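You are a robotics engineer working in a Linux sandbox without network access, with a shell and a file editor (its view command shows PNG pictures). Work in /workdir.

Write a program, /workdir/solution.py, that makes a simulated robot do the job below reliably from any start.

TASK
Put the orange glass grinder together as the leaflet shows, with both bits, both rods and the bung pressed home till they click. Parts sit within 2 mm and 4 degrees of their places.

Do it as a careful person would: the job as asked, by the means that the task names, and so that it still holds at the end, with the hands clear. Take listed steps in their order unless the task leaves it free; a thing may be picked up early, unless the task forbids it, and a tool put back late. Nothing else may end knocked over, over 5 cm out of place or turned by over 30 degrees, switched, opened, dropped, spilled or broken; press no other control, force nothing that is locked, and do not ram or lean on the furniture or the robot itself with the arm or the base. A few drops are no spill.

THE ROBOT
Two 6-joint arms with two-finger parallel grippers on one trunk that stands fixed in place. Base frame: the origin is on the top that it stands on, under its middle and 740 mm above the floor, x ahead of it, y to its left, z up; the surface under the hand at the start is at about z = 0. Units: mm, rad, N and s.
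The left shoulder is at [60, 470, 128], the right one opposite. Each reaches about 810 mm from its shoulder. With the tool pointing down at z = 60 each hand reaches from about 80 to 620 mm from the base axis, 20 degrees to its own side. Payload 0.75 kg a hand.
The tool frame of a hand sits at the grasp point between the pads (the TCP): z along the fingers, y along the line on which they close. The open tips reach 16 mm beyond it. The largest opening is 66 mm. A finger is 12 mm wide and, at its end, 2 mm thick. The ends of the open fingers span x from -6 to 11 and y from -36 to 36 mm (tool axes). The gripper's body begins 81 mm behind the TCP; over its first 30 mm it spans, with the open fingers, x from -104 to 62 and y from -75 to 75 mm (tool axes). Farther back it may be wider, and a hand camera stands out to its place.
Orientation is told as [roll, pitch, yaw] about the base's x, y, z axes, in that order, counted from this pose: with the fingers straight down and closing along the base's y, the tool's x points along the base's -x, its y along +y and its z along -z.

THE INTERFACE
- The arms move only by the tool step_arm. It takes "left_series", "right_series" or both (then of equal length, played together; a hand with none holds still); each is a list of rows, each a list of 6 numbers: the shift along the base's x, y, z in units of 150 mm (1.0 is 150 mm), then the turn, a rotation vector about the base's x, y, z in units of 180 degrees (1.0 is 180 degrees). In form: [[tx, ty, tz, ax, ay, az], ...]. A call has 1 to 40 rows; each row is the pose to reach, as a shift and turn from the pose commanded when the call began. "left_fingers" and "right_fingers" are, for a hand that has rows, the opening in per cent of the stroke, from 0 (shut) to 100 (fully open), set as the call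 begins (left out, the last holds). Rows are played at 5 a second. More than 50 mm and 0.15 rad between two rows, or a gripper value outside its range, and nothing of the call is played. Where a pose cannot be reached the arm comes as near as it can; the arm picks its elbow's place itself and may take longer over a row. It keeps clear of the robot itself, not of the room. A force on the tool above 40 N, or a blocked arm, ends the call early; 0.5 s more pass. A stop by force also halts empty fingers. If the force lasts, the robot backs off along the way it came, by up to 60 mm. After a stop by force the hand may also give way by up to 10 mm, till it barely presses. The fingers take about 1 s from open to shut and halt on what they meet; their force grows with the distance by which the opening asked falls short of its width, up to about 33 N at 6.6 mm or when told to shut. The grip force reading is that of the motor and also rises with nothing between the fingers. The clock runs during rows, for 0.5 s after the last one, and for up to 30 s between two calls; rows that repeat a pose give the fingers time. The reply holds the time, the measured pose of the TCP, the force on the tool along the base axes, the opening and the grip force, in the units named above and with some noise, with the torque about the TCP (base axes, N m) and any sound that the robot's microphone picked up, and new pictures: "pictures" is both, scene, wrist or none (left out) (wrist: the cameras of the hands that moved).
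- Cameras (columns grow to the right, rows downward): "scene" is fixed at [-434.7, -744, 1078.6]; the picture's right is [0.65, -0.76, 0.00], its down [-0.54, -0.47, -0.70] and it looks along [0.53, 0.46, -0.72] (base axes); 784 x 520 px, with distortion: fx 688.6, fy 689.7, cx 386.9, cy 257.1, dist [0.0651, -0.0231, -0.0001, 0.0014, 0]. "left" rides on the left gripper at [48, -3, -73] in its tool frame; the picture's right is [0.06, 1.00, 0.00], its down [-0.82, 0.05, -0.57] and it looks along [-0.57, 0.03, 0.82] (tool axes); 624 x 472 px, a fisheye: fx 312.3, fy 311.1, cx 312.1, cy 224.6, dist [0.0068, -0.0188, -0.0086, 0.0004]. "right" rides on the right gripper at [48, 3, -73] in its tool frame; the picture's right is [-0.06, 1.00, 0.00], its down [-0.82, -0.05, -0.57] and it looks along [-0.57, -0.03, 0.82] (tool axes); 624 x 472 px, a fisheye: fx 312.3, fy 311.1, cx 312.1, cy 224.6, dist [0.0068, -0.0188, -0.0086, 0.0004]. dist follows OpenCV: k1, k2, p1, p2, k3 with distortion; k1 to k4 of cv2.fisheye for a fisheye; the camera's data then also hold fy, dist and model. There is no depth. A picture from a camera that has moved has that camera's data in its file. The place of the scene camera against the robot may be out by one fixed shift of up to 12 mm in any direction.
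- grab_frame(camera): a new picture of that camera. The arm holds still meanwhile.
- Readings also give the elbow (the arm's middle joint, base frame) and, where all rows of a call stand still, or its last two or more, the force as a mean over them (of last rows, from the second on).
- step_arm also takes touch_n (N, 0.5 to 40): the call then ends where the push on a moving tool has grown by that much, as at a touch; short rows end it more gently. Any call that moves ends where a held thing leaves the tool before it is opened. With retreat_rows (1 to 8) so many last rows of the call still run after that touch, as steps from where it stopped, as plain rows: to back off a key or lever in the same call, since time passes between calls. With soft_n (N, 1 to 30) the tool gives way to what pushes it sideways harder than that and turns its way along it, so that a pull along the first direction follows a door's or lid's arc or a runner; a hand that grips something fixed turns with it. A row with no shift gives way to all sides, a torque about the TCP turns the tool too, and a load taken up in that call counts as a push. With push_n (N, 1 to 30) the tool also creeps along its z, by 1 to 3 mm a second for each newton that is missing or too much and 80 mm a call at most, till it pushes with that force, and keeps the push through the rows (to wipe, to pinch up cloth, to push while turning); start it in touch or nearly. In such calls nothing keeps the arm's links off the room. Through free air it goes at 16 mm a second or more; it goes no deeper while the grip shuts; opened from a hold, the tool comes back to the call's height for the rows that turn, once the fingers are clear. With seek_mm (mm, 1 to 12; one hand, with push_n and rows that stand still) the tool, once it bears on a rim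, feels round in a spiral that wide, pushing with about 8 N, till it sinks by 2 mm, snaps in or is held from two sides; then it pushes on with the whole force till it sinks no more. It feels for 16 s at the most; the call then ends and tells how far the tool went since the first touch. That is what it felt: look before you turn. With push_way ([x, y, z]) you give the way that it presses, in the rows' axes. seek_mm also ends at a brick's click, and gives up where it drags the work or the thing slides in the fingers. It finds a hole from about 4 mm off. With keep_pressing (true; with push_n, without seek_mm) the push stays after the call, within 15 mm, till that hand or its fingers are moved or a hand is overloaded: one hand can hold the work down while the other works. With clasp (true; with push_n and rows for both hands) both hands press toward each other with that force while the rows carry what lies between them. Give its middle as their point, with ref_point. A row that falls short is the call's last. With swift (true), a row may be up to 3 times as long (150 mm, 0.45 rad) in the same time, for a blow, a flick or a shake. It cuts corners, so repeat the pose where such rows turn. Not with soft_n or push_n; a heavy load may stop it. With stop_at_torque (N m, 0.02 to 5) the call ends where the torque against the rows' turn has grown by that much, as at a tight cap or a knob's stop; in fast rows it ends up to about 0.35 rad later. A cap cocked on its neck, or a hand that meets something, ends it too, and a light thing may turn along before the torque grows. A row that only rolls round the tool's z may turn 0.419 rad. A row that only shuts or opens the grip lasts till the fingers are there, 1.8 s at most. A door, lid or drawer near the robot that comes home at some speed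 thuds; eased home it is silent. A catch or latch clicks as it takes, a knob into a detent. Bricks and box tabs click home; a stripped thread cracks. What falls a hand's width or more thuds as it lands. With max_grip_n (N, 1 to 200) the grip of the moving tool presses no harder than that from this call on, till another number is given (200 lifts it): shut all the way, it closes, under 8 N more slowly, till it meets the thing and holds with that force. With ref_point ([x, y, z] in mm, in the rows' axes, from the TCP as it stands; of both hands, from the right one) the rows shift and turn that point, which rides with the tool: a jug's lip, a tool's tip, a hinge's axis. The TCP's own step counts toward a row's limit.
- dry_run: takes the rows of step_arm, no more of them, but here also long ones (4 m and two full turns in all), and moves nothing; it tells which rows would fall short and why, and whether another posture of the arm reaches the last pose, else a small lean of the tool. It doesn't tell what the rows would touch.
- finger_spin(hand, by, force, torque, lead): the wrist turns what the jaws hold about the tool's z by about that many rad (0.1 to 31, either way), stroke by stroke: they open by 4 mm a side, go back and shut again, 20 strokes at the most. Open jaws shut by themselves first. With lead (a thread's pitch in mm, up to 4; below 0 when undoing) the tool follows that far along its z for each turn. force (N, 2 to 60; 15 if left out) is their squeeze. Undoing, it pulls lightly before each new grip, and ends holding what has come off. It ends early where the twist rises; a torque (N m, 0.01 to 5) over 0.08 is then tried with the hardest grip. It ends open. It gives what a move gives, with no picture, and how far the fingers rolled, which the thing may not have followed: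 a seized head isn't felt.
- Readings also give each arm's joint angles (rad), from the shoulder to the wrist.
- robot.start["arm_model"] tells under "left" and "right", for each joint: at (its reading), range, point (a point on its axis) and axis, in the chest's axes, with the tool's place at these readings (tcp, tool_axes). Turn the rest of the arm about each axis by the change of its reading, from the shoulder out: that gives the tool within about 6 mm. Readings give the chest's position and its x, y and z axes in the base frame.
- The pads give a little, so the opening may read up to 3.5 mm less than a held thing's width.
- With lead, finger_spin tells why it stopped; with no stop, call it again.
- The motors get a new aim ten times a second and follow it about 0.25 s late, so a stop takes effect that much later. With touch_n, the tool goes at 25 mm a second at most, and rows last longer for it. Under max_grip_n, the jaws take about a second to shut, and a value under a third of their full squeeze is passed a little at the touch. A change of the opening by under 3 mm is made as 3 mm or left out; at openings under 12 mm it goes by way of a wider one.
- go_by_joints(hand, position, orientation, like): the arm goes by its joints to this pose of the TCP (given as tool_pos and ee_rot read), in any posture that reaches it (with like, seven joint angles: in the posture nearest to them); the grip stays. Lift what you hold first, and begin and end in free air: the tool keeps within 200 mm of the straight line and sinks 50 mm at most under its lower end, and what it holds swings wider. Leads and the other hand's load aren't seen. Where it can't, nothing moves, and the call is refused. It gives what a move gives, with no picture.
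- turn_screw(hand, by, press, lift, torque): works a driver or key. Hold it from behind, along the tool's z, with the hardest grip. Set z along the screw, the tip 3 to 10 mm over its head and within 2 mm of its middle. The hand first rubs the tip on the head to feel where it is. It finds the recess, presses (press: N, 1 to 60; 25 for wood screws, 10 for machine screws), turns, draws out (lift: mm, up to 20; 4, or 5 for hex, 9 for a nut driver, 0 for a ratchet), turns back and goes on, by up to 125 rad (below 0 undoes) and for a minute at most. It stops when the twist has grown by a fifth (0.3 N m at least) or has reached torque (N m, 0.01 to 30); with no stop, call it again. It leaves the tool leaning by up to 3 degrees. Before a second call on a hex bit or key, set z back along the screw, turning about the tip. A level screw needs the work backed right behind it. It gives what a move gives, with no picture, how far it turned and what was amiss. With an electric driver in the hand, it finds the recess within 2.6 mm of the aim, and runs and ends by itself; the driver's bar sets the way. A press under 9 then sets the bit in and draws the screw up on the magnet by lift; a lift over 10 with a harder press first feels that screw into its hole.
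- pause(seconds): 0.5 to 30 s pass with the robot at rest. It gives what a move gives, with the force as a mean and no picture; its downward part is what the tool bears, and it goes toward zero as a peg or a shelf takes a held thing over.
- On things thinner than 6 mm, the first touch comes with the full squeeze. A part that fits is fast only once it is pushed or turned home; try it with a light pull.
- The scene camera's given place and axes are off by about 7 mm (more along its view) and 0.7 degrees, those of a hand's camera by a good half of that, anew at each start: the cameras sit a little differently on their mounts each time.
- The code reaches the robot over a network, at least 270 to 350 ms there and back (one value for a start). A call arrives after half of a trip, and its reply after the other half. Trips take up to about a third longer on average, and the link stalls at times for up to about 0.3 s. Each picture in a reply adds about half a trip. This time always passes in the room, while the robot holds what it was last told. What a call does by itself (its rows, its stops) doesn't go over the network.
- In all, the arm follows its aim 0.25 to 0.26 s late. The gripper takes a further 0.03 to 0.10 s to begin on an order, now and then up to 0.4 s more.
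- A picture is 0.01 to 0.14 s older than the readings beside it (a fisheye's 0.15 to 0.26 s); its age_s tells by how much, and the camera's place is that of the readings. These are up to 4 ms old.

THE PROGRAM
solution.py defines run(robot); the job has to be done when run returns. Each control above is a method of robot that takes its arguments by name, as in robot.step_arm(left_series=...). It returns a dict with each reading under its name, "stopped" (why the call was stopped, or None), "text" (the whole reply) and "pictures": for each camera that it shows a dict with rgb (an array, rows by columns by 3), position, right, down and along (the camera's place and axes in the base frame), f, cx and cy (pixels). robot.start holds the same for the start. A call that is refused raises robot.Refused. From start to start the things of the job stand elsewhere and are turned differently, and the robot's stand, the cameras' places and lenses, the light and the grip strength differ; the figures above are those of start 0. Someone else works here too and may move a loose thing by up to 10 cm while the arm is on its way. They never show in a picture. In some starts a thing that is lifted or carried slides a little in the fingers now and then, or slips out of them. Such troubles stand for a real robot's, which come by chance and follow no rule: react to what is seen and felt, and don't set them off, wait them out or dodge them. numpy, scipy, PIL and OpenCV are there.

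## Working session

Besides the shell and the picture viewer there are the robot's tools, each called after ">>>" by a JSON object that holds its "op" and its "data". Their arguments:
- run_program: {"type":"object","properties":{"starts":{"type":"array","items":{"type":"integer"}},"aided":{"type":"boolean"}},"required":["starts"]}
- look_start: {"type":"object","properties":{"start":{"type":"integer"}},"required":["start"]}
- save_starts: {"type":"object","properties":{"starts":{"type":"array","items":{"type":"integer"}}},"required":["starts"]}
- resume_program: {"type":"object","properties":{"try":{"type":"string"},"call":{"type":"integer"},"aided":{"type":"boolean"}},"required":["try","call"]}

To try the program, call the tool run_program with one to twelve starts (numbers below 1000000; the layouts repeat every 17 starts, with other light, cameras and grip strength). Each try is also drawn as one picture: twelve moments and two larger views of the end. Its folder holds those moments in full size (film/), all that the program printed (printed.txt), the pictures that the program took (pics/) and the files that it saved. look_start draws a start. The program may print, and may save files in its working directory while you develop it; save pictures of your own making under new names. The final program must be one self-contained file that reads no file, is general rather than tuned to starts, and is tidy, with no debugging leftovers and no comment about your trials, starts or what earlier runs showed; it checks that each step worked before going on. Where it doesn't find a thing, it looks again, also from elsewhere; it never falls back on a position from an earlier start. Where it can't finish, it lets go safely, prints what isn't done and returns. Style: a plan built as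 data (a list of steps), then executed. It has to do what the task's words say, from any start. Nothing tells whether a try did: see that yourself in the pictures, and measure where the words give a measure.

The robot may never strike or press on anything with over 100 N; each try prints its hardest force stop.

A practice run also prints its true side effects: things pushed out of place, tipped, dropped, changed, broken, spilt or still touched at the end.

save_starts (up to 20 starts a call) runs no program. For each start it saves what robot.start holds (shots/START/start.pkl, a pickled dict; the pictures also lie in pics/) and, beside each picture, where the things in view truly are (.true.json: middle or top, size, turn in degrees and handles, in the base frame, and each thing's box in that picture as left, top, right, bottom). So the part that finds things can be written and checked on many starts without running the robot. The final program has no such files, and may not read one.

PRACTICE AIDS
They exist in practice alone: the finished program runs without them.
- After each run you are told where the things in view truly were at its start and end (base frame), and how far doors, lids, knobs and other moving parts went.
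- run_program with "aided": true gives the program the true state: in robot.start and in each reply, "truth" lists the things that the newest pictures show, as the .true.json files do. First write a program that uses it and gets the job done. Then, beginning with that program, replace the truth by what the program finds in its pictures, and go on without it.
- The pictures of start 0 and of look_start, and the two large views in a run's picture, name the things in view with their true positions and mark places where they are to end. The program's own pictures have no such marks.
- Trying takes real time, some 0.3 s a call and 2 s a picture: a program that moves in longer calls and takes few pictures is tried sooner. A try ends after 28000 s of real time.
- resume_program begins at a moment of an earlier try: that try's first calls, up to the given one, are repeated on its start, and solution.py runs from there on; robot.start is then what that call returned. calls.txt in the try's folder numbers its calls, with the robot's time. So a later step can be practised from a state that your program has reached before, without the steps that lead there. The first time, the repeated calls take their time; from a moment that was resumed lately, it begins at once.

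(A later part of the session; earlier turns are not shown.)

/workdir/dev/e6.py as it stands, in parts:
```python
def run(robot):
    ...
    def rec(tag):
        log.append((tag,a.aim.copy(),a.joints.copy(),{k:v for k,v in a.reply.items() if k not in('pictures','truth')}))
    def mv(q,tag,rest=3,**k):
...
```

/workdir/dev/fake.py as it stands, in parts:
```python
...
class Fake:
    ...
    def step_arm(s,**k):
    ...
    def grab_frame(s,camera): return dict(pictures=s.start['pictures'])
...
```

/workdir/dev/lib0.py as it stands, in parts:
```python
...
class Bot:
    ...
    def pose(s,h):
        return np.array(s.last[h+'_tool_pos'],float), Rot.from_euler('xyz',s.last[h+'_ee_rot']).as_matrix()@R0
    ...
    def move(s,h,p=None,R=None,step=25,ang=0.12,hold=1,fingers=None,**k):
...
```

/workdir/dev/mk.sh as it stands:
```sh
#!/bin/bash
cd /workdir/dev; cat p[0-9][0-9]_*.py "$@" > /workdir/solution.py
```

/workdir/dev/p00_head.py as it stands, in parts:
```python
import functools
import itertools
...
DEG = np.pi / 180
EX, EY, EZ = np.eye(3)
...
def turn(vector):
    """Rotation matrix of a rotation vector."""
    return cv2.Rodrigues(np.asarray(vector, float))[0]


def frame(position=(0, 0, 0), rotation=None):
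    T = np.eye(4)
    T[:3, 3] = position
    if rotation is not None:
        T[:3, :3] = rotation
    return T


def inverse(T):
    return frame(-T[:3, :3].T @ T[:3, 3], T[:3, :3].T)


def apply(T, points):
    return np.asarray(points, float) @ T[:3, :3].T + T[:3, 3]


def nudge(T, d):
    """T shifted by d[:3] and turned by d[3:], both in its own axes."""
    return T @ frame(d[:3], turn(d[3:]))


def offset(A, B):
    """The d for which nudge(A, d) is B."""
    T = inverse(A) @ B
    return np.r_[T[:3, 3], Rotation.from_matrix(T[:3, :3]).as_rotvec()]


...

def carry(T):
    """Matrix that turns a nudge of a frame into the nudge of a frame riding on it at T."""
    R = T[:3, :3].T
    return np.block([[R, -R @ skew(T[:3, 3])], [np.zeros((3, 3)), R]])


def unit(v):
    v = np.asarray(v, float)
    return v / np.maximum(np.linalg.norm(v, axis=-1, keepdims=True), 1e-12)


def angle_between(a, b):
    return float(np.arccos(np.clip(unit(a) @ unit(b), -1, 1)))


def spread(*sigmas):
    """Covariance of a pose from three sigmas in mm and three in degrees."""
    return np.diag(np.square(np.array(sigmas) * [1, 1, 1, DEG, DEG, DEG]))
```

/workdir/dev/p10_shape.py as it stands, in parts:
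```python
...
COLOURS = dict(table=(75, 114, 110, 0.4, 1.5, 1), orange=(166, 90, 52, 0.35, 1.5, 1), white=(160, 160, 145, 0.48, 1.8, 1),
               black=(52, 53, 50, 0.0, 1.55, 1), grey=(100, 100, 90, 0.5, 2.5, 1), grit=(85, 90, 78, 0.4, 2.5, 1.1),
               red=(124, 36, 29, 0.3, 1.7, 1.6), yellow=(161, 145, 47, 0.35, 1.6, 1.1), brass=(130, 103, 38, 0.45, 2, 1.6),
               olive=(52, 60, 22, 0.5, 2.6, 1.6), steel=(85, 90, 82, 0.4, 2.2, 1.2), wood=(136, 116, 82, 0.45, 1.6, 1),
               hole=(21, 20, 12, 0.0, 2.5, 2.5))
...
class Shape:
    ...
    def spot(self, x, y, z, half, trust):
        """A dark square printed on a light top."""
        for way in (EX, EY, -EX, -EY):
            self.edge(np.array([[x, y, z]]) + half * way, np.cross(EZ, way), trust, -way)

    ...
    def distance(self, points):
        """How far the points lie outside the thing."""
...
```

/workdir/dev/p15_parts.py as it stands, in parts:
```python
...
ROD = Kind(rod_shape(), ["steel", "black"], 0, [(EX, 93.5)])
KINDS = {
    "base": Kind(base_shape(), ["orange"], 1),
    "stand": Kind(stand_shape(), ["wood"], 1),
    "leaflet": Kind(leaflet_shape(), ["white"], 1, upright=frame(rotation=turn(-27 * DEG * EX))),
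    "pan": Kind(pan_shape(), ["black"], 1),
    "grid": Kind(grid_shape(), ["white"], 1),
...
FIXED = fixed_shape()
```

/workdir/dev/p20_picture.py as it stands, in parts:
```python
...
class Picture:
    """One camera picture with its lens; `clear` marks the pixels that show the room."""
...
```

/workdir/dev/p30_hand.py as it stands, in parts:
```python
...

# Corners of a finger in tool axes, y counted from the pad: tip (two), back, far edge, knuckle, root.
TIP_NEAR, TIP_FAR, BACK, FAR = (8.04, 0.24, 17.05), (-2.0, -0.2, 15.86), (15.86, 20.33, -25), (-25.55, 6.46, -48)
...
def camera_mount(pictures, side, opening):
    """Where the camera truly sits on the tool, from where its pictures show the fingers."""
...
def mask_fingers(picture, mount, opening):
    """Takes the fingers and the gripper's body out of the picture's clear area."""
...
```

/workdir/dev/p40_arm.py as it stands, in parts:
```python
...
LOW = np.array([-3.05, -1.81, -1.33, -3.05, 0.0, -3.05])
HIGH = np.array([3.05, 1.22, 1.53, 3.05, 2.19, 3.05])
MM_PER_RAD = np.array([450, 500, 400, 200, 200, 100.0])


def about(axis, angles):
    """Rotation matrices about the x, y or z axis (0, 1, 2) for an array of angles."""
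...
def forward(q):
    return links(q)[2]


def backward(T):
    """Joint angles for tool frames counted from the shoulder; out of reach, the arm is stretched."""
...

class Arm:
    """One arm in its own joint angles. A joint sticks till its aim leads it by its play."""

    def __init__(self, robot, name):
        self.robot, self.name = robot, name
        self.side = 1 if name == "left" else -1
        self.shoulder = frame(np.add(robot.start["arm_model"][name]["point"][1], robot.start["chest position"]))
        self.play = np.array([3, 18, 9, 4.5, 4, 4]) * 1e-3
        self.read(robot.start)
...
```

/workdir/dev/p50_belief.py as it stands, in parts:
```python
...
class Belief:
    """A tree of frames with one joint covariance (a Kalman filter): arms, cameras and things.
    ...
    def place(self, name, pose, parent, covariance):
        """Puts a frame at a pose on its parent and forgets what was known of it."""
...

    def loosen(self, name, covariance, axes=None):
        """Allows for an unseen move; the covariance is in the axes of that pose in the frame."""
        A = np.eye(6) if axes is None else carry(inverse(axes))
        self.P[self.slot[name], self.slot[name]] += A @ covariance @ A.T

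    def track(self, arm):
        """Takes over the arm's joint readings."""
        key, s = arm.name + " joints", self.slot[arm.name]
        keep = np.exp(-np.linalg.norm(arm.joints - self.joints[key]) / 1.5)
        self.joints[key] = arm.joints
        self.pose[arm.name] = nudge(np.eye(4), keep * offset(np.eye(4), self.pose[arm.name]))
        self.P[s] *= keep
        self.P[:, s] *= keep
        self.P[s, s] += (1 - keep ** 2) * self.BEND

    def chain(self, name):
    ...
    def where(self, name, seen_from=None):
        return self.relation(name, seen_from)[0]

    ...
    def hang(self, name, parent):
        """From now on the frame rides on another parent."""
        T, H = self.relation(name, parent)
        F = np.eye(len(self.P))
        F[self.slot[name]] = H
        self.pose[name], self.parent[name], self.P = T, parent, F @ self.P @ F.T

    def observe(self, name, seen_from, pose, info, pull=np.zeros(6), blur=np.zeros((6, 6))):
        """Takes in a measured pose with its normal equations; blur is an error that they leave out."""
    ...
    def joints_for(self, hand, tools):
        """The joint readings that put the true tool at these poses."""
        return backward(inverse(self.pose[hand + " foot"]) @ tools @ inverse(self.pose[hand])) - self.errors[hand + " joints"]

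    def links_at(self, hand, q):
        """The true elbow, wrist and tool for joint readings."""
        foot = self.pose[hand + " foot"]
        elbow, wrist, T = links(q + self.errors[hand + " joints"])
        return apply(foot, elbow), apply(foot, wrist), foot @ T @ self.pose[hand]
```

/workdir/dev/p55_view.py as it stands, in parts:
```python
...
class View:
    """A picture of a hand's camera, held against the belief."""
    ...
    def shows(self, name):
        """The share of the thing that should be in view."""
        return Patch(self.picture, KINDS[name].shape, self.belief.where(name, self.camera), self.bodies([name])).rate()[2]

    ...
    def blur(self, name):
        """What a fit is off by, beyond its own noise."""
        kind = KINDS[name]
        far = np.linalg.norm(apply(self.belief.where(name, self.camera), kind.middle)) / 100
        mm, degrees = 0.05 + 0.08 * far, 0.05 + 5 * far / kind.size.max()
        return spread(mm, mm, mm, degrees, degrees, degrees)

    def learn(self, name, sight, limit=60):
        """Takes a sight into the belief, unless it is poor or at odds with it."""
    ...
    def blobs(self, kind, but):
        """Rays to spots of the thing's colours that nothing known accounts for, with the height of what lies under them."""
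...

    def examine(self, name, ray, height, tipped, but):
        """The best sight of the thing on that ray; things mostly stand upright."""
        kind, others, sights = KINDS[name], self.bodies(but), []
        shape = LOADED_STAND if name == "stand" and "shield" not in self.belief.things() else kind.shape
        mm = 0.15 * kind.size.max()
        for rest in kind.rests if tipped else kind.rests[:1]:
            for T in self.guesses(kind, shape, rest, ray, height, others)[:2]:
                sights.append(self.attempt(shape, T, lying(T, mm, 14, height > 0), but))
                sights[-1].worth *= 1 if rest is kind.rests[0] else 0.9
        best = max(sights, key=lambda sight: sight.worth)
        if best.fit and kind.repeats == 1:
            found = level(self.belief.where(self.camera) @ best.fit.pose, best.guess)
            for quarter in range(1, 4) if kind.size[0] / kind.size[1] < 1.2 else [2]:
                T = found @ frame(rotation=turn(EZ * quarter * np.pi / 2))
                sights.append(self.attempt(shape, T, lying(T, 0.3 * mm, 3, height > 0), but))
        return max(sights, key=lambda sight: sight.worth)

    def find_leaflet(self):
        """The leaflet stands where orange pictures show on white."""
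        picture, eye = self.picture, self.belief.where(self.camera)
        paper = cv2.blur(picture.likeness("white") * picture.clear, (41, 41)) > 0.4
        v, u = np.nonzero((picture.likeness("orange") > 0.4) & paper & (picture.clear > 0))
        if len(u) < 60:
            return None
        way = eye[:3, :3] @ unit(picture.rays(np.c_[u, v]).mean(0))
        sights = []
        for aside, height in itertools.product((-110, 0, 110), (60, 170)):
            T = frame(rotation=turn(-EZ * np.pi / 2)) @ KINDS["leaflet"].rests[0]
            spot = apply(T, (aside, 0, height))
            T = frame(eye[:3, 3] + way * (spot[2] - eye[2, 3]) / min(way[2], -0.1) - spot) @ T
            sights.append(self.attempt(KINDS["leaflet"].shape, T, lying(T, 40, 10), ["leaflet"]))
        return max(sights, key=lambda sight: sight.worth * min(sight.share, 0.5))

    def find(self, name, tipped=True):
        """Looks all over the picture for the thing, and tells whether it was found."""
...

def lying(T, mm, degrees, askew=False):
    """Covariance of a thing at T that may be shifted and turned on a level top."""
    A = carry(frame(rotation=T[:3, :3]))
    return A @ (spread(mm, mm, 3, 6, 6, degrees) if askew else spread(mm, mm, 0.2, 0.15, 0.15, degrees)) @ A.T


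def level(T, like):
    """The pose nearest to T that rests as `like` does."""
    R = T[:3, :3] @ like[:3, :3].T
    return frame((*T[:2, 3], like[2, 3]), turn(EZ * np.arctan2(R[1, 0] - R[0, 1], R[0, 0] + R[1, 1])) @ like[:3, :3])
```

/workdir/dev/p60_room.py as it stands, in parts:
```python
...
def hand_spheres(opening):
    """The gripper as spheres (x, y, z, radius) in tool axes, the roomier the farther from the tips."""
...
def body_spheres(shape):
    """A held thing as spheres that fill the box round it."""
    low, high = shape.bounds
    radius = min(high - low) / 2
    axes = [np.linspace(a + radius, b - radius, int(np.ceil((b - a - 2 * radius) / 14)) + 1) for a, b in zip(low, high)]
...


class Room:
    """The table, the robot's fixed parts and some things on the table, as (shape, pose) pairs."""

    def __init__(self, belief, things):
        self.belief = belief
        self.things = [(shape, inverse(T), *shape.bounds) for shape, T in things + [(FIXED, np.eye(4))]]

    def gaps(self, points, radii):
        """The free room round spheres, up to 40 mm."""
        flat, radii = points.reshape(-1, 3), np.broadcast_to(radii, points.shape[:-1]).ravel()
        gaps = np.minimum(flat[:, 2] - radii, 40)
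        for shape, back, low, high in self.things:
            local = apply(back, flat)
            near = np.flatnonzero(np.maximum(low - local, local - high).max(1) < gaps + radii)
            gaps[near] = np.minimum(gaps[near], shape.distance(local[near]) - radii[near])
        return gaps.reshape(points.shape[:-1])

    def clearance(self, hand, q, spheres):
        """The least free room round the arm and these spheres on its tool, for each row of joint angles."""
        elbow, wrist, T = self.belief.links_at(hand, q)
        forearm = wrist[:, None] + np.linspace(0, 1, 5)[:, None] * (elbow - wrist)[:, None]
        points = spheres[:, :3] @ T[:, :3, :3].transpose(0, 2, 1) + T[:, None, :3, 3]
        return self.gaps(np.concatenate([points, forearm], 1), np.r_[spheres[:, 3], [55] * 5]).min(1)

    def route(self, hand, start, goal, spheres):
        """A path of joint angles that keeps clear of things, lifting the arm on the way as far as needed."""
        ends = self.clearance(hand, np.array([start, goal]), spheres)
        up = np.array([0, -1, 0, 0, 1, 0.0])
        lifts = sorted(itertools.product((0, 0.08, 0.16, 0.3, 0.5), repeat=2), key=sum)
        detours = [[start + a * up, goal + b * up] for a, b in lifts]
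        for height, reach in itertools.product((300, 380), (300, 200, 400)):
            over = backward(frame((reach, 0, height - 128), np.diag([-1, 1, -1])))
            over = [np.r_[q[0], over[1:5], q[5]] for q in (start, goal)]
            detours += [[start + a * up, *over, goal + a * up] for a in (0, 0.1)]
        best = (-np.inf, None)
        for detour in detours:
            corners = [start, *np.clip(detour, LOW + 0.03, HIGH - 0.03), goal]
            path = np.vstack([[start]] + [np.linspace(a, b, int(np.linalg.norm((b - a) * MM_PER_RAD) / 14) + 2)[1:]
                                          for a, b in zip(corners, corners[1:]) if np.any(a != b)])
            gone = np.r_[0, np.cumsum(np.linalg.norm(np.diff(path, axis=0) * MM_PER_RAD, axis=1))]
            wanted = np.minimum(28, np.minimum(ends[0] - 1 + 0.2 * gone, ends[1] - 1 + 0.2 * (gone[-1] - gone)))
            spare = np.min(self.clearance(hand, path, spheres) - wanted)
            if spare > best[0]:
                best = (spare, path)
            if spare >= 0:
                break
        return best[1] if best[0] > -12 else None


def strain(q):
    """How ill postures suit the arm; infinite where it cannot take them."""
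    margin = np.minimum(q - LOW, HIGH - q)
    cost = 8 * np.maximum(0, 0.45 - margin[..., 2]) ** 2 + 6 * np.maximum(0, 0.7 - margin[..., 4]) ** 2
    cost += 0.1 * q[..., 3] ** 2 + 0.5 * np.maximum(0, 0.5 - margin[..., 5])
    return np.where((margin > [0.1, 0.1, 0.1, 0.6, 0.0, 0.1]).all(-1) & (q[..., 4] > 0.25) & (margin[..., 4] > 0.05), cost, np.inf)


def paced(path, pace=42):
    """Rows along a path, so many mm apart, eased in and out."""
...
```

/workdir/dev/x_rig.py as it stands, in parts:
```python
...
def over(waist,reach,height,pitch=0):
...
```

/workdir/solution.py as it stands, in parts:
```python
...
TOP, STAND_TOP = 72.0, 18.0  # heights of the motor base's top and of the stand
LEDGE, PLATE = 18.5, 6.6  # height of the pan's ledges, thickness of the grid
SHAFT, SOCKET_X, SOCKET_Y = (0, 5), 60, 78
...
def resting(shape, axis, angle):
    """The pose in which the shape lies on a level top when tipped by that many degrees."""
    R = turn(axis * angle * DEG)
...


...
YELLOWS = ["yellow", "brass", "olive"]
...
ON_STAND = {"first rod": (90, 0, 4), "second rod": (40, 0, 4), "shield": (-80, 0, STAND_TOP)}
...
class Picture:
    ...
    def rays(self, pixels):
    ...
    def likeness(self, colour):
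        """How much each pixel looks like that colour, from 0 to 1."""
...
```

```bash
cd /workdir/dev && export OMP_NUM_THREADS=1 && python - <<'E'
s=open('p40_arm.py').read()
a=s.index('class Arm:')
s=s[:a]+'''def over(waist, reach, height, lean=0):
    """Joint angles with the tool at that reach and height, leaning outward by so many degrees."""
    return backward(frame(rotation=turn(EZ * waist * DEG)) @ frame((reach, 0, height - 128), turn(-EY * lean * DEG) @ DOWN))


class Arm:
    """One arm in its own joint angles. A joint sticks till its aim leads it by its play."""

    def __init__(self, robot, name):
        self.robot, self.name = robot, name
        self.side = 1 if name == "left" else -1
        self.shoulder = frame(np.add(robot.start["arm_model"][name]["point"][1], robot.start["chest position"]))
        self.play, self.clicks = PLAY.copy(), 0
        self.read(robot.start)
        self.aim = self.joints.copy()

    def read(self, reply):
        self.reply = reply
        rotation = Rotation.from_euler("xyz", reply[self.name + "_ee_rot"]).as_matrix() @ DOWN
        self.joints = backward(inverse(self.shoulder) @ frame(reply[self.name + "_tool_pos"], rotation))
        self.opening = reply[self.name + "_grip_width"]
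        self.force = np.array(reply[self.name + "_force"])
        self.clicks += "click" in reply.get("text", "")

    def lead(self, path):
        """Aims that take the joints along the path in spite of their play."""
        aims, anchor, lag = [], self.joints, self.aim - self.joints
        for q in path:
            moved = np.abs(q - anchor) * MM_PER_RAD > 0.12
            lag, anchor = np.where(moved, np.sign(q - anchor) * self.play, lag), np.where(moved, q, anchor)
            aims.append(anchor + lag)
        return np.array(aims)

    def send(self, aims, opening=None, **options):
        """Plays the aims, with rows put in where they lie too far apart; tells why it stopped early."""
        rows = [self.aim]
        for aim in aims:
            d = offset(forward(rows[-1]), forward(aim))
            n = int(max(np.linalg.norm(d[:3]) / 46, np.linalg.norm(d[3:]) / 0.14)) + 1
            rows += list(np.linspace(rows[-1], aim, n + 1)[1:])
        rows = np.array(rows[1:])
        if opening is not None:
            options[self.name + "_fingers"] = float(np.clip(opening / 0.66, 0, 100))
        while len(rows):
            start, T = forward(self.aim), forward(rows[:40])
            turns = Rotation.from_matrix(T[:, :3, :3] @ start[:3, :3].T).as_rotvec()
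            n = int(np.argmax(np.r_[np.linalg.norm(turns, axis=1), 4] > 2.9))
            series = np.c_[(T[:, :3, 3] - start[:3, 3]) / 150, turns / np.pi][:n]
            self.read(self.robot.step_arm(**{self.name + "_series": series.tolist()}, **options))
            self.aim, rows = rows[n - 1], rows[n:]
            astray = "push_n" not in options and np.abs(self.aim - self.joints).max() > 0.16
            if self.reply["stopped"] or astray:
                self.aim = self.joints.copy()
                return self.reply["stopped"] or "the arm fell short of its way"
        return None

    def follow(self, path, rest=2, **options):
        """Moves through free air along the path of joint angles; short moves teach the play."""
        before, lag, aims = self.joints, self.aim - self.joints, self.lead(path)
        stopped = self.send(np.vstack([aims] + [aims[-1]] * rest), **options)
        if not stopped:
            way = np.sign(aims[-1] - path[-1])
            driven = ((self.joints - before) * way * MM_PER_RAD > 0.3) | (np.abs(self.joints - before) > 0.05)
            driven &= np.abs(aims[-1] - path[-1]) > 0.99 * self.play
            if np.abs(path[-1] - before).max() < 0.03:
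                turned = driven & (lag * way < -0.95 * self.play)
                self.play = np.clip(self.play - 0.35 * turned * way * (self.joints - path[-1]), 0.3 * PLAY, 1.6 * PLAY)
            self.aim = self.joints + np.where(driven, way * self.play, np.clip(self.aim - self.joints, -self.play, self.play))
        return stopped
'''
s=s.replace("""MM_PER_RAD = np.array([450, 500, 400, 200, 200, 100.0])
""","""MM_PER_RAD = np.array([450, 500, 400, 200, 200, 100.0])
PLAY = np.array([3, 17, 8, 4.5, 4, 4]) * 1e-3
DOWN = np.diag([-1.0, 1, -1])
""")
open('p40_arm.py','w').write(s)

s=open('p60_room.py').read()
a=s.index('class Room:'); b=s.index('def strain')
s=s[:a]+'''class Room:
    """What an arm has to keep clear of: the table, the robot itself, and things as (shape, pose) pairs."""

    def __init__(self, belief, hand, things, other_arm=np.zeros((0, 4))):
        self.belief, self.hand, self.balls = belief, hand, other_arm
        self.things = [(shape, inverse(T), *shape.bounds) for shape, T in things + [(FIXED, np.eye(4))]]

    def gaps(self, points, radii):
        """The free room round spheres, up to 40 mm."""
        flat, radii = points.reshape(-1, 3), np.broadcast_to(radii, points.shape[:-1]).ravel()
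        gaps = np.minimum(flat[:, 2] - radii, 40)
        for shape, back, low, high in self.things:
            local = apply(back, flat)
            near = np.flatnonzero(np.maximum(low - local, local - high).max(1) < gaps + radii)
            gaps[near] = np.minimum(gaps[near], shape.distance(local[near]) - radii[near])
        for ball in self.balls:
            gaps = np.minimum(gaps, np.linalg.norm(flat - ball[:3], axis=1) - ball[3] - radii)
        return gaps.reshape(points.shape[:-1])

    def clearance(self, q, spheres):
        """The least free room round the arm and these spheres on its tool, for each row of joint angles."""
        elbow, wrist, T = self.belief.links_at(self.hand, q)
        forearm = wrist[:, None] + np.linspace(0, 1, 5)[:, None] * (elbow - wrist)[:, None]
        points = spheres[:, :3] @ T[:, :3, :3].transpose(0, 2, 1) + T[:, None, :3, 3]
        return self.gaps(np.concatenate([points, forearm], 1), np.r_[spheres[:, 3], [55] * 5]).min(1)

    def route(self, start, goal, spheres):
        """A path of joint angles that keeps clear of things, lifting the arm on the way as far as needed."""
        ends = self.clearance(np.array([start, goal]), spheres)
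        up = np.array([0, -1, 0, 0, 1, 0.0])
        lifts = sorted(itertools.product((0, 0.08, 0.16, 0.3, 0.5), repeat=2), key=sum)
        detours = [[start + a * up, goal + b * up] for a, b in lifts]
        for reach, height, lean in ((300, 300, 0), (200, 300, 0), (420, 330, 15), (300, 400, 15), (200, 380, 5)):
            high = [np.r_[q[0], over(0, reach, height, lean)[1:5], q[5]] for q in (start, goal)]
            detours += [[start + a * up, *high, goal + a * up] for a in (0, 0.1)]
        best = (-np.inf, None)
        for detour in detours:
            corners = [start, *np.clip(detour, np.minimum(LOW + 0.12, np.minimum(start, goal)),
                                       np.maximum(HIGH - 0.12, np.maximum(start, goal))), goal]
            path = np.vstack([[start]] + [np.linspace(a, b, int(np.linalg.norm((b - a) * MM_PER_RAD) / 14) + 2)[1:]
                                          for a, b in zip(corners, corners[1:]) if np.any(a != b)])
            gone = np.r_[0, np.cumsum(np.linalg.norm(np.diff(path, axis=0) * MM_PER_RAD, axis=1))]
            wanted = np.minimum(35, np.minimum(ends[0] - 1 + 0.2 * gone, ends[1] - 1 + 0.2 * (gone[-1] - gone)))
            spare = np.min(self.clearance(path, spheres) - wanted)
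            if spare > best[0]:
                best = (spare, path)
            if spare >= 0:
                break
        return best[1] if best[0] > -10 else None


'''+s[b:]
s=s.replace("""    return np.where((margin > [0.1, 0.1, 0.1, 0.6, 0.0, 0.1]).all(-1) & (q[..., 4] > 0.25) & (margin[..., 4] > 0.05), cost, np.inf)""",
"""    return np.where((margin > [0.1, 0.1, 0.2, 0.6, 0.08, 0.15]).all(-1) & (q[..., 4] > 0.25), cost, np.inf)""")
open('p60_room.py','w').write(s)
E
cat > p70_rig.py <<'E'

# ------------------------------------------------------------------ moving and looking

HANDS = ("left", "right")
PAD = frame((2.5, 0, 11))  # the spot between the pads that takes hold of a thing, in the tool
PARKED = over(0, 230, 320)
LOOKOUTS = [(55, 400, 0), (40, 200, 0), (95, 200, 0), (25, 300, 30), (10, 400, 0), (-15, 200, 0), (75, 330, 0)]  # waist, reach, lean


class Trouble(Exception):
    """Something went otherwise than meant."""


def raised(T, height):
    return frame(EZ * height) @ T


class Rig:
    """The arms and their cameras, with all that is believed about the table."""

    def __init__(self, robot):
        self.robot, self.arms = robot, {hand: Arm(robot, hand) for hand in HANDS}
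        self.belief = Belief(self.arms.values())
        self.table, self.widths = {hand: [] for hand in HANDS}, {}
        for hand, arm in self.arms.items():
            mount = camera_mount([Picture(robot.start["pictures"][hand])], arm.side, arm.opening)
            self.belief.place(hand + " camera", mount, hand, spread(0.3, 0.3, 0.3, 0.2, 0.2, 0.2))

    def held(self, hand):
        return next((name for name in self.belief.things() if self.belief.parent[name] == hand), None)

    def room(self, hand, but=(), extra=()):
        other = HANDS[hand == "left"]
        elbow, wrist, T = self.belief.links_at(other, self.arms[other].joints)
        balls = [(*p, 55) for p in np.linspace(elbow, wrist, 5)] + [(*apply(T, (-20, 0, -125)), 115), (*apply(T, (0, 0, -35)), 62)]
        things = [(KINDS[name].shape, self.belief.where(name)) for name in self.belief.things()
                  if name not in but and name != self.held(hand)]
        return Room(self.belief, hand, things + list(extra), np.array(balls))

    def spheres(self, hand, opening=0):
        """The hand and what it holds, as spheres in the tool's axes."""
        spheres, name = hand_spheres(max(opening, self.arms[hand].opening)), self.held(hand)
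        if name:
            body = body_spheres(KINDS[name].shape)
            spheres = np.vstack([spheres, np.c_[apply(self.belief.where(name, hand), body[:, :3]), body[:, 3]]])
        return spheres

    def follow(self, hand, path, **options):
        """Moves along the path of joint angles. Tells whether a touch that was asked for ended the move."""
        stopped = self.arms[hand].follow(path, **options)
        self.belief.track(self.arms[hand])
        if stopped and not ("touch_n" in options and "asked" in stopped):
            raise Trouble(stopped)
        return bool(stopped)

    def stay(self, hand, rows, **options):
        """Holds the aim while the fingers or the robot's own pressing do their work."""
        arm = self.arms[hand]
        stopped = arm.send([arm.aim] * rows, **options)
        self.belief.track(arm)
        return stopped

    def go(self, hand, goal, opening=None):
        """Travels through free air to these joint angles."""
        if np.abs(goal - self.arms[hand].joints).max() > 0.04:
            path = self.room(hand).route(self.arms[hand].joints, goal, self.spheres(hand, opening or 0))
            if path is None:
                raise Trouble(f"the {hand} arm has no free way")
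            self.follow(hand, paced(path, 30 if self.held(hand) else 42), opening=opening)
        elif opening is not None:
            self.stay(hand, 4, opening=opening)

    def slide(self, hand, tool, pace=8.0, **options):
        """Moves the true tool straight to a pose, at so many mm a row."""
        start = self.belief.where(hand)
        d = offset(start, tool)
        rows = int(max(np.linalg.norm(d[:3]), 100 * np.linalg.norm(d[3:])) / pace) + 1
        shares = np.r_[np.arange(1, rows) / (rows - 0.6), 1]
        path = self.belief.joints_for(hand, np.array([nudge(start, share * d) for share in shares]))
        if np.any((path < LOW) | (path > HIGH)) or np.abs(np.diff(np.vstack([self.arms[hand].joints, path]), axis=0)).max() > 0.4:
            raise Trouble(f"the {hand} arm can't go straight there")
        return self.follow(hand, path, **options)

    def miss(self, name, pose):
        """How far the frame is from a pose: sideways, in height, and by its turn at its own size."""
        T = self.belief.where(name)
        size = KINDS[name].size.max() / 2 if name in KINDS else 15
        return np.linalg.norm((T - pose)[:2, 3]), (T - pose)[2, 3], size * np.linalg.norm(offset(T, pose)[3:])

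    def bring(self, hand, name, pose, within, pace=8.0):
        """Takes the hand, or what it holds, straight to a pose and nudges it till it is there."""
        tool = pose @ self.belief.where(hand, name)
        for _ in range(6):
            self.slide(hand, tool, pace)
            sideways, height, turned = self.miss(name, pose)
            if sideways < within and abs(height) < 0.5 + 2 * within and turned < 2 * within:
                break

    def view(self, hand):
        """A new picture, with its colours set right by those of the table."""
        data = self.robot.grab_frame(camera=hand)["pictures"][hand]
        if len(self.table[hand]) < 4:
            rgb = np.asarray(data["rgb"], float).reshape(-1, 3)[::7]
            self.table[hand].append(rgb[(rgb[:, 1] > 1.2 * rgb[:, 0] + 3) & (rgb[:, 2] > 1.15 * rgb[:, 0])])
        picture = Picture(data, COLOURS["table"][:3] / np.median(np.vstack(self.table[hand]), 0))
        opening = self.widths[hand] if self.held(hand) else self.arms[hand].opening
        mask_fingers(picture, self.belief.pose[hand + " camera"], opening)
        return View(self.belief, hand, picture)

    def look(self, hand, wanted=()):
        """Takes a picture and learns from the wanted things and from the large ones near by."""
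        view = self.view(hand)
        marks = [name for name in ("base", "grid", "pan", "stand") if name in self.belief.things() and name not in wanted]
        view.seen = [name for name in marks + list(wanted) if view.follow(name, 0.1 if name in wanted else 0.3)]
        return view

    def survey(self, wanted):
        """Looks over the table from ever more places till the wanted things are found."""
        views, b = [], self.belief
        for i, (waist, reach, lean) in enumerate(LOOKOUTS):
            for hand, arm in self.arms.items():
                self.go(hand, over(-arm.side * waist, reach, 320, lean), opening=66)
                view = self.look(hand)
                for name in sorted(set(wanted) - set(b.things()) - {"leaflet"}, key=list(KINDS).index):
                    view.find(name)
                views.append((view, arm.joints))
                if waist > 50:
                    self.go(hand, over(-arm.side * 40, 200, 320))
            if i >= 2 and "leaflet" not in b.things():
                find_leaflet(b, views)
            if set(wanted) <= set(b.things()):
                break
        self.park()

    def park(self):
        for hand in HANDS:
            self.go(hand, PARKED)
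E
cat > p75_grips.py <<'E'

# ------------------------------------------------------------------ choosing how to take hold

class Grips:
    """The ways to hold a thing, as tool poses in its axes: one row for each way, one column for
    each turn of the thing that leaves it looking the same."""

    def __init__(self, kind, width, spots, headings, force=200):
        self.width, self.force, self.opening = width, force, min(width + 15, 66)
        tilts = np.arange(-60, 61, 7.5)
        turns = [frame(rotation=turn(EZ * a)) for a in np.linspace(0, 2 * np.pi, kind.repeats or 24, endpoint=False)]
        ways = list(itertools.product(spots, headings, tilts))
        self.tools = np.array([[T @ frame(spot[:3], turn(EZ * heading * DEG) @ turn(EY * tilt * DEG) @ DOWN) @ inverse(PAD)
                                for T in turns] for spot, heading, tilt in ways])
        self.cost = np.array([spot[3] + 0.8 * (tilt / 45) ** 2 for spot, _, tilt in ways])


# Spots are x, y, z and how much worse they hold than the best one.
GRIPS = {
    "pan": Grips(KINDS["pan"], 2.75, [(0, 66.5, 14, 0), (0, -66.5, 14, 0)], (0, 180)),
    "grid": Grips(KINDS["grid"], 3.2, [(61.2, 0, 14, 0), (-61.2, 0, 14, 0)], (90, 270)),
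    "bung": Grips(KINDS["bung"], 22, [(0, 0, 14, 0)], (0,)),
    "sponge": Grips(KINDS["sponge"], 26, [(0, 0, 36, 0)], (90,), force=6),
    "large bit": Grips(KINDS["large bit"], 19, [(0, 0, 13, 0), (0, 0, 16, 0.2)], (0,)),
    "small bit": Grips(KINDS["small bit"], 14, [(0, 0, 7.5, 0), (0, 0, 9.5, 0.2)], (0,)),
    "first rod": Grips(ROD, 10, [(0, 0, 33, 0), (0, 0, 48, 0.3), (0, 0, 64, 0.6)], (0,)),
    "shield": Grips(KINDS["shield"], 5, [(0, 0, 93, 0), (25, 0, 93, 0.3), (-25, 0, 93, 0.3)], (0,)),
}
GRIPS["second rod"] = GRIPS["first rod"]


def grip_costs(rig, hand, name, pose, rise):
    """For each way to hold the thing at that pose and to rise from there: its cost and its best turn."""
    grips, b = GRIPS[name], rig.belief
    tools = pose @ grips.tools
    low, high = b.joints_for(hand, tools), b.joints_for(hand, raised(tools, rise))
    cost = np.maximum(strain(low), strain(high)) + np.where(np.abs(high - low).max(-1) < 1.0, 0, np.inf)
    able = np.isfinite(cost) & (tools[..., 2, 2] < -0.4)
    cost[~able] = np.inf
    if able.any():
        spheres, room = hand_spheres(grips.opening), rig.room(hand, [name], [(KINDS[name].shape, pose)])
        tips = spheres[:, 2] > -10
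        near, far = room.clearance(low[able], spheres[tips]), room.clearance(low[able], spheres[~tips])
        for share in (0.15, 0.5):
            between = low[able] + share * (high - low)[able]
            near, far = np.minimum(near, room.clearance(between, spheres[tips])), np.minimum(far, room.clearance(between, spheres[~tips]))
        cost[able] += np.where((near > 0.3) & (far > 0.3), 0.1 * np.maximum(0, 3 - near) ** 2 + 0.04 * np.maximum(0, 5 - far) ** 2, np.inf)
    return cost.min(1), cost.argmin(1)


class Carry:
    """The best way for one hand to take a thing from a pose to another."""

    def __init__(self, hand, name, picks, places, goal):
        grips = GRIPS[name]
        total = picks[0] + places[0] + grips.cost
        way = total.argmin()
        self.hand, self.cost, self.grip = hand, total[way], grips.tools[way, picks[1][way]]
        self.spin = grips.tools[way, places[1][way]] @ inverse(self.grip)
        self.relay = goal


def free_spots(rig, name):
    """Poses on the table, within reach of both arms, in which the thing could be set down in the clear."""
    kind, room = KINDS[name], rig.room("left", [name])
    spots = np.array(list(itertools.product(range(90, 481, 30), range(-300, 301, 30), [40.0])))
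    radius = np.linalg.norm(kind.size[:2]) / 2
    around = np.array([[np.cos(a), np.sin(a), 0] for a in np.arange(8) * np.pi / 4]) * radius
    spots[:, 2] = 0
    room.things = [thing for thing in room.things]
    free = np.min([room.gaps(spots[:, None] + around + EZ * (z + 0), 0).min(1) for z in (40,)], 0)
    return spots[free > 25]
E
```

```text
(no output)
```

```bash
cd /workdir/dev && export OMP_NUM_THREADS=1 && python - <<'E'
s=open('p75_grips.py').read()
a=s.index('class Carry:')
s=s[:a]+'''class Carry:
    """The best way for one hand to take a thing from one pose to another, given the grip costs at both."""

    def __init__(self, name, picks, places, stopover=None):
        grips = GRIPS[name]
        totals = {hand: picks[hand][0] + places[hand][0] + grips.cost for hand in HANDS}
        self.hand = hand = min(HANDS, key=lambda hand: totals[hand].min())
        way = totals[hand].argmin()
        self.cost, self.stopover, self.grip = totals[hand][way], stopover, grips.tools[way, picks[hand][1][way]]
        self.spin = grips.tools[way, places[hand][1][way]] @ inverse(self.grip)


def stopovers(rig, name):
    """Poses in which the thing could be set down on free spots of the table."""
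    kind, chosen = KINDS[name], []
    spots = np.array(list(itertools.product(range(80, 461, 20), range(-400, 401, 20), [10.0])))
    free = np.min([shape.distance(apply(back, spots)) for shape, back, *_ in rig.room("left", [name]).things], 0)
    free -= np.linalg.norm(kind.size[:2]) / 2
    for i in np.argsort(np.hypot(spots[:, 0] - 200, spots[:, 1]) - 3 * np.minimum(free, 70)):
        if free[i] > 20 and len(chosen) < 5 and all(np.linalg.norm(spots[i] - spot) > 110 for spot in chosen):
            chosen.append(spots[i])
    overturned = rig.belief.where(name)[2, 2] < -0.5
    for spot, yaw in itertools.product(chosen, np.arange(0, 360 / kind.repeats, 30) if kind.repeats else np.arange(0, 360, 45 if overturned else 360)):
        yield frame(spot * (1, 1, 0), turn(EZ * yaw * DEG)) @ (resting(kind.shape, EX, 90) if overturned else np.eye(4))


def plan_carry(rig, name, seat, rise):
    """How to get the thing to its seat: with one grip if that goes well, or else by way of the table."""
    def costs(pose):
        return {hand: grip_costs(rig, hand, name, pose, rise) for hand in HANDS}

    picks, places = costs(rig.belief.where(name)), costs(seat)
    best = Carry(name, picks, places)
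    for pose in stopovers(rig, name) if best.cost > 3.5 else ():
        between = costs(pose)
        first = Carry(name, picks, between, pose)
        first.cost += Carry(name, between, places).cost + 1.5
        best = min(best, first, key=lambda carry: carry.cost)
    if np.isinf(best.cost):
        raise Trouble("no way to take hold of it")
    return best
'''
open('p75_grips.py','w').write(s)

s=open('p55_view.py').read()
a=s.index('    def find_leaflet'); b=s.index('def lying')
s=s[:a]+'''    def leaflet(self):
        """The best sight of the leaflet, which stands where orange pictures show on white."""
        picture, eye = self.picture, self.belief.where(self.camera)
        paper = cv2.blur(picture.likeness("white") * picture.clear, (41, 41)) > 0.4
        v, u = np.nonzero((picture.likeness("orange") > 0.4) & paper & (picture.clear > 0))
        if len(u) < 60:
            return None
        way = eye[:3, :3] @ unit(picture.rays(np.c_[u, v]).mean(0))
        sights = []
        for aside, height in itertools.product((-110, 0, 110), (60, 170)):
            T = frame(rotation=turn(-EZ * np.pi / 2)) @ KINDS["leaflet"].rests[0]
            spot = apply(T, (aside, 0, height))
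            T = frame(eye[:3, 3] + way * (spot[2] - eye[2, 3]) / min(way[2], -0.1) - spot) @ T
            sights.append(self.attempt(KINDS["leaflet"].shape, T, lying(T, 40, 10), ["leaflet"]))
        return max(sights, key=lambda sight: sight.worth * min(sight.share, 0.5))

    def find(self, name):
        """Looks all over the picture for the thing, and tells whether it was found."""
        kind, but = KINDS[name], [name] + [n for n in self.belief.things() if self.belief.rides(n, name)]
        sights = [self.leaflet()] if name == "leaflet" else []
        for ray, height in [] if sights else self.blobs(kind, but):
            sight = self.examine(name, ray, height, but)
            rivals = [n for n in KINDS if n != name and KINDS[n].colours is kind.colours is YELLOWS]
            if sight.good and all(self.examine(n, ray, height, but).worth < sight.worth for n in rivals):
                sights.append(sight)
        sights = [s for s in sights if s and s.good and s.worth > 0.28 and s.score > 0.44
                  and (s.share > 0.35 and s.support > 20 if name == "leaflet" else s.share > 0.6 and s.distance < 620)]
        if not sights:
            return False
        best = max(sights, key=lambda sight: sight.worth)
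        T = level(self.belief.where(self.camera) @ best.fit.pose, best.guess)
        self.belief.place(name, T, None, best.covariance + lying(T, 60, 30) - lying(T, 0, 0))
        if name == "stand" and "shield" not in self.belief.things():
            for rider, shift in ON_STAND.items():
                self.belief.place(rider, frame(shift), name, spread(0.6, 0.6, 0.3, 1.5, 1.5, 0.5))
        return self.learn(name, best, np.inf)

    def follow(self, name, least):
        """Learns from the thing if at least that share should be in view, and if it is about where it was."""
        belief = self.belief
        if np.linalg.norm(belief.where(name, self.camera)[:3, 3]) > 550 or self.shows(name) < least:
            return False
        if self.learn(name, self.sight(name)):
            return True
        if belief.parent[name] is None:
            slack = lying(belief.where(name), 4, 4)
        elif belief.parent[name] == self.hand:
            A = carry(inverse(PAD) @ belief.pose[name])
            slack = A @ spread(3, 0.5, 3, 1.5, 8, 1.5) @ A.T
        else:
            slack = spread(2, 2, 2, 3, 3, 3)
        sight = self.sight(name, slack)
        if not sight.good or sight.score < 0.45:
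            return False
        belief.loosen(name, slack)
        return self.learn(name, sight)


'''+s[b:]
s=s.replace("def examine(self, name, ray, height, tipped, but):","def examine(self, name, ray, height, but):").replace("for rest in kind.rests if tipped else kind.rests[:1]:","for rest in kind.rests:")
open('p55_view.py','w').write(s)

s=open('p50_belief.py').read()
s=s.replace('''    def loosen(''','''    def rides(self, name, on):
        parent = self.parent[name]
        return parent is not None and (parent == on or self.rides(parent, on))

    def loosen(''')
s=s.replace("""        self.P[s, s] += (1 - keep ** 2) * self.BEND
""","""        self.P[s, s] += (1.01 - keep ** 2) * self.BEND
""")
open('p50_belief.py','w').write(s)

s=open('p70_rig.py').read()
s=s.replace('PAD = frame((2.5, 0, 11))  # the spot between the pads that takes hold of a thing, in the tool\n','')
a=s.index('    def survey')
s=s[:a]+'''    def survey(self, wanted):
        """Looks over the table from ever more places till the wanted things are found anew."""
        missing = [name for name in KINDS if name in wanted]
        for waist, reach, lean in LOOKOUTS:
            for hand, arm in self.arms.items():
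                self.go(hand, over(-arm.side * waist, reach, 320, lean), None if self.held(hand) else 66)
                view = self.look(hand)
                missing = [name for name in missing if not view.find(name)]
                if reach > 250 or not missing:
                    self.go(hand, PARKED)
                if not missing:
                    return self.park()
        self.park()
        raise Trouble("can't find the " + ", ".join(missing))

    def park(self, but=None):
        for hand in HANDS:
            if hand != but:
                self.go(hand, PARKED)

    def viewpoint(self, hand, name, distance, near, used):
        """Joint angles with a free view of the thing, near to some and from another side than those used."""
        b, room = self.belief, self.room(hand)
        spot, mount = apply(b.where(name), KINDS[name].middle), b.pose[hand + " camera"]
        aimed = inverse(frame(apply(mount, distance * np.array([0, -0.27, 0.96]))))
        tools = np.array([frame(spot, turn(EZ * heading * DEG) @ turn(-EY * lean * DEG) @ DOWN) @ aimed
                          for heading, lean in itertools.product(range(0, 360, 15), (0, 15, 30, 45))])
        q, eyes = b.joints_for(hand, tools), (tools @ mount)[:, :3, 3]
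        cost = strain(q) + 0.3 * np.abs(q - near).sum(1) + np.abs(tools[:, 2, 2] + 0.96)
        cost += np.where(room.clearance(q, self.spheres(hand, 66)) > 25, 0, np.inf)
        between = eyes[:, None] + np.linspace(0, 0.9, 16)[:, None] * (spot - eyes)[:, None]
        cost += 0.5 * np.maximum(0, 8 - self.room(hand, [n for n in b.things() if n == name or b.rides(n, name)]).gaps(between, 0).min(1))
        for other in used:
            cost += 3 * np.exp(-np.sum((q - other) ** 2, 1))
        return q[cost.argmin()] if np.isfinite(cost.min()) else None

    def locate(self, hand, name, near):
        """Takes a close look at the thing; if it is no longer there, looks for it from elsewhere."""
        used, size = [], KINDS[name].size.max()
        for attempt, distance in enumerate((150, 190, 280, 170, 230)):
            if attempt == 3:
                self.survey([name])
            q = self.viewpoint(hand, name, distance + 0.6 * size, near, used)
            if q is None:
                continue
            used.append(q)
            self.go(hand, q, None if self.held(hand) else 66)
            loose, before = self.belief.parent[name] is None and size < 100, self.belief.where(name)
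            view = self.look(hand, [] if loose else [name])
            if name in view.seen or view.find(name):
                if distance < 200 and np.linalg.norm((self.belief.where(name) - before)[:3, 3]) < 40:
                    return
                used = []
        if used:
            raise Trouble("can't get a close look at it")
'''
open('p70_rig.py','w').write(s)
s=open('p30_hand.py').read()
s=s.replace('''# Corners of a finger''','''PAD = frame((2.5, 0, 11))  # the spot between the pads that takes hold of a thing, in the tool
# Corners of a finger''')
open('p30_hand.py','w').write(s)
E
cat > p80_job.py <<'E'


# ------------------------------------------------------------------ the job

# A part goes onto another thing at a seat. It comes straight down, is lined up at the heights `halts`
# above the seat, and either rests there or is pressed till it clicks.
Step = collections.namedtuple("Step", "part onto seat halts clicks")
PLAN = [
    Step("pan", "base", (0, -15, TOP), (72, 57, 26, 9), False),
    Step("grid", "pan", (0, 0, LEDGE), (55, 38, 11), False),
    Step("bung", "grid", (36, -40, PLATE - 7), (45, 20, 10), True),
    Step("sponge", "grid", (0, 37.5, 3.6 - LEDGE), (65, 38, 25), False),
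    Step("large bit", "base", (*SHAFT, TOP + 21.5), (60, 44, 34), True),
    Step("small bit", "base", (*SHAFT, TOP + 43.5), (45, 22, 12), True),
    Step("first rod", "base", (SOCKET_X, SOCKET_Y, TOP - 14), (50, 28, 17), True),
    Step("second rod", "base", (-SOCKET_X, SOCKET_Y, TOP - 14), (50, 28, 17), True),
    Step("shield", "base", (0, SOCKET_Y, TOP + 10), (78, 64, 55), False),
]


def seat_of(rig, step):
    return rig.belief.where(step.onto) @ frame(step.seat)


def pick_up(rig, name, carry, rise):
    """Comes down on the thing by sight, takes hold and lifts it."""
    b, hand, grips = rig.belief, carry.hand, GRIPS[name]
    rig.go(hand, b.joints_for(hand, raised(b.where(name) @ carry.grip, max(rise, 55))), grips.opening + 10)
    for height, within in ((45, 2.0), (22, 0.7), (0, 0.5)):
        rig.bring(hand, hand, raised(b.where(name) @ carry.grip, height), within, 6)
        if name not in rig.look(hand, [name]).seen:
            raise Trouble("lost sight of it on the way down")
        if height == 45:
            rig.stay(hand, 2, opening=grips.opening)
    rig.bring(hand, hand, b.where(name) @ carry.grip, 0.4, 4)
    rig.stay(hand, 8, opening=0, max_grip_n=grips.force)
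    if not -5 < rig.arms[hand].opening - grips.width < 2.5:
        raise Trouble("the fingers missed it")
    b.hang(name, hand)
    rig.widths[hand], pad = grips.width, carry.grip @ PAD
    b.loosen(name, spread(0.3, 2, 0.3, 2, 0.7, 3), pad)
    pinch = np.diag(1 / np.square([np.inf, 0.15, np.inf, 0.4 * DEG, np.inf, 0.4 * DEG]))
    b.observe(name, hand, inverse(carry.grip), carry_of(pad).T @ pinch @ carry_of(pad))
    rig.slide(hand, raised(b.where(hand), rise), 6)
    b.loosen(hand, b.BEND)
    if name not in rig.look(hand, [name]).seen:
        raise Trouble("it isn't in the hand")


def line_up(rig, hand, name, goal, halts, marks):
    """Brings the held thing down over its goal, halt by halt, checking by sight."""
    b = rig.belief
    rig.go(hand, b.joints_for(hand, raised(goal(), halts[0]) @ b.where(hand, name)))
    for height in halts:
        within = 1.5 if height == halts[0] else 0.2 if height == halts[-1] else 0.5
        for _ in range(4):
            rig.bring(hand, name, raised(goal(), height), within, 6)
            b.loosen(name, spread(0.15, 0.05, 0.15, 0.1, 0.2, 0.1), b.where(hand, name) @ PAD)
            seen = rig.look(hand, marks + [name]).seen
            if name not in seen:
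                raise Trouble("lost sight of it in the hand")
            sideways, _, turned = rig.miss(name, raised(goal(), height))
            if sideways < 2 * within and turned < 4 * within:
                break


def let_go(rig, hand, name, parent):
    """Opens the fingers and lifts them clear."""
    b = rig.belief
    rig.stay(hand, 6, opening=GRIPS[name].opening)
    b.hang(name, parent)
    b.loosen(name, spread(0.7, 0.7, 1, 1, 1, 1))
    b.loosen(hand, b.BEND)
    rig.slide(hand, raised(b.where(hand), 45), 8)


def put_in(rig, step, carry):
    b, hand, name = rig.belief, carry.hand, step.part
    arm = rig.arms[hand]

    def goal():
        return seat_of(rig, step) @ carry.spin

    line_up(rig, hand, name, goal, step.halts, [step.onto])
    clicks = arm.clicks
    touched = rig.slide(hand, raised(goal(), -2) @ b.where(hand, name), 2.5, touch_n=9)
    print("   down", touched, np.round(rig.miss(name, goal()), 2), arm.force)
    if rig.miss(name, goal())[1] > step.halts[-1] - 5:
        print("   seek", rig.stay(hand, 3, push_n=10, push_way=[0, 0, -1], seek_mm=3), np.round(rig.miss(name, goal()), 2), arm.force)
    if step.clicks:
        for force in (14, 20, 27):
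            if arm.clicks == clicks:
                print("   push", force, rig.stay(hand, 10, push_n=force, push_way=[0, 0, -1]), np.round(rig.miss(name, goal()), 2), arm.force, arm.clicks - clicks)
        rig.stay(hand, 8, push_n=1, push_way=[0, 0, -1])
        print("   relax", np.round(rig.miss(name, goal()), 2), arm.force)
    let_go(rig, hand, name, step.onto)
    seen = rig.look(hand, [step.onto, name]).seen
    print("   after", seen, np.round(rig.miss(name, goal()), 2))


def do_step(rig, step):
    b, name = rig.belief, step.part
    for _ in range(3):
        carry = plan_carry(rig, name, seat_of(rig, step), step.halts[0])
        rig.park(but=carry.hand)
        rig.locate(carry.hand, name, b.joints_for(carry.hand, b.where(name) @ carry.grip))
        hand, carry = carry.hand, plan_carry(rig, name, seat_of(rig, step), step.halts[0])
        print(name, carry.hand, round(carry.cost, 2), "tilt", round(np.degrees(angle_between(carry.grip[:3, 2], -EZ))), carry.stopover is not None)
        if carry.hand != hand:
            continue
        pick_up(rig, name, carry, step.halts[0])
        if carry.stopover is None:
            return put_in(rig, step, carry)
        pose = carry.stopover @ carry.spin
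        line_up(rig, hand, name, lambda: pose, (40, 10), [])
        rig.slide(hand, raised(pose, -4) @ b.where(hand, name), 2.5, touch_n=6)
        let_go(rig, hand, name, None)


def run(robot):
    rig = Rig(robot)
    rig.survey(set(KINDS) - set(ON_STAND))
    for step in PLAN:
        try:
            do_step(rig, step)
        except Trouble as trouble:
            print("TROUBLE", step.part, trouble)
            break
E
sed -i 's/carry_of(pad)/riding(inverse(np.eye(4)) @ pad)/g; s/riding(inverse(np.eye(4)) @ pad)/riding(pad)/g' p80_job.py
sed -i 's/def carry(T)/def riding(T)/' p00_head.py; sed -i 's/\bcarry(/riding(/g' p50_belief.py p55_view.py
sed -i 's/^import functools/import collections\nimport functools/' p00_head.py
cat > x_log.py <<'E'

import pickle, time, traceback, os
_run = run
class Recorder:
    def __init__(s, robot):
        s.robot, s.Refused, s.start, s.log = robot, robot.Refused, robot.start, []
    def pack(s, r):
        r = dict(r); r['pictures'] = {k: {**d, 'rgb': cv2.imencode('.png', d['rgb'])[1]} for k, d in (r.get('pictures') or {}).items()}
        return r
    def __getattr__(s, name):
        def call(**k):
            r = getattr(s.robot, name)(**k); s.log.append((name, k, s.pack(r))); return r
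        return call
_print = print
def run(robot):
    global print
    rec = Recorder(robot)
    print = lambda *a: _print(f'[{len(rec.log)}]', *a)
    try: _run(rec)
    except Exception: _print(traceback.format_exc())
    pickle.dump(dict(start=rec.pack(robot.start), log=rec.log), open('log.pkl', 'wb'))
E
./mk.sh x_log.py; python -c "exec(open('../solution.py').read()); print({k:g.tools.shape for k,g in GRIPS.items()})"
```

```text
{'pan': (68, 1, 4, 4), 'grid': (68, 1, 4, 4), 'bung': (17, 24, 4, 4), 'sponge': (17, 2, 4, 4), 'large bit': (34, 24, 4, 4), 'small bit': (34, 24, 4, 4), 'first rod': (51, 24, 4, 4), 'shield': (51, 2, 4, 4), 'second rod': (51, 24, 4, 4)}
```

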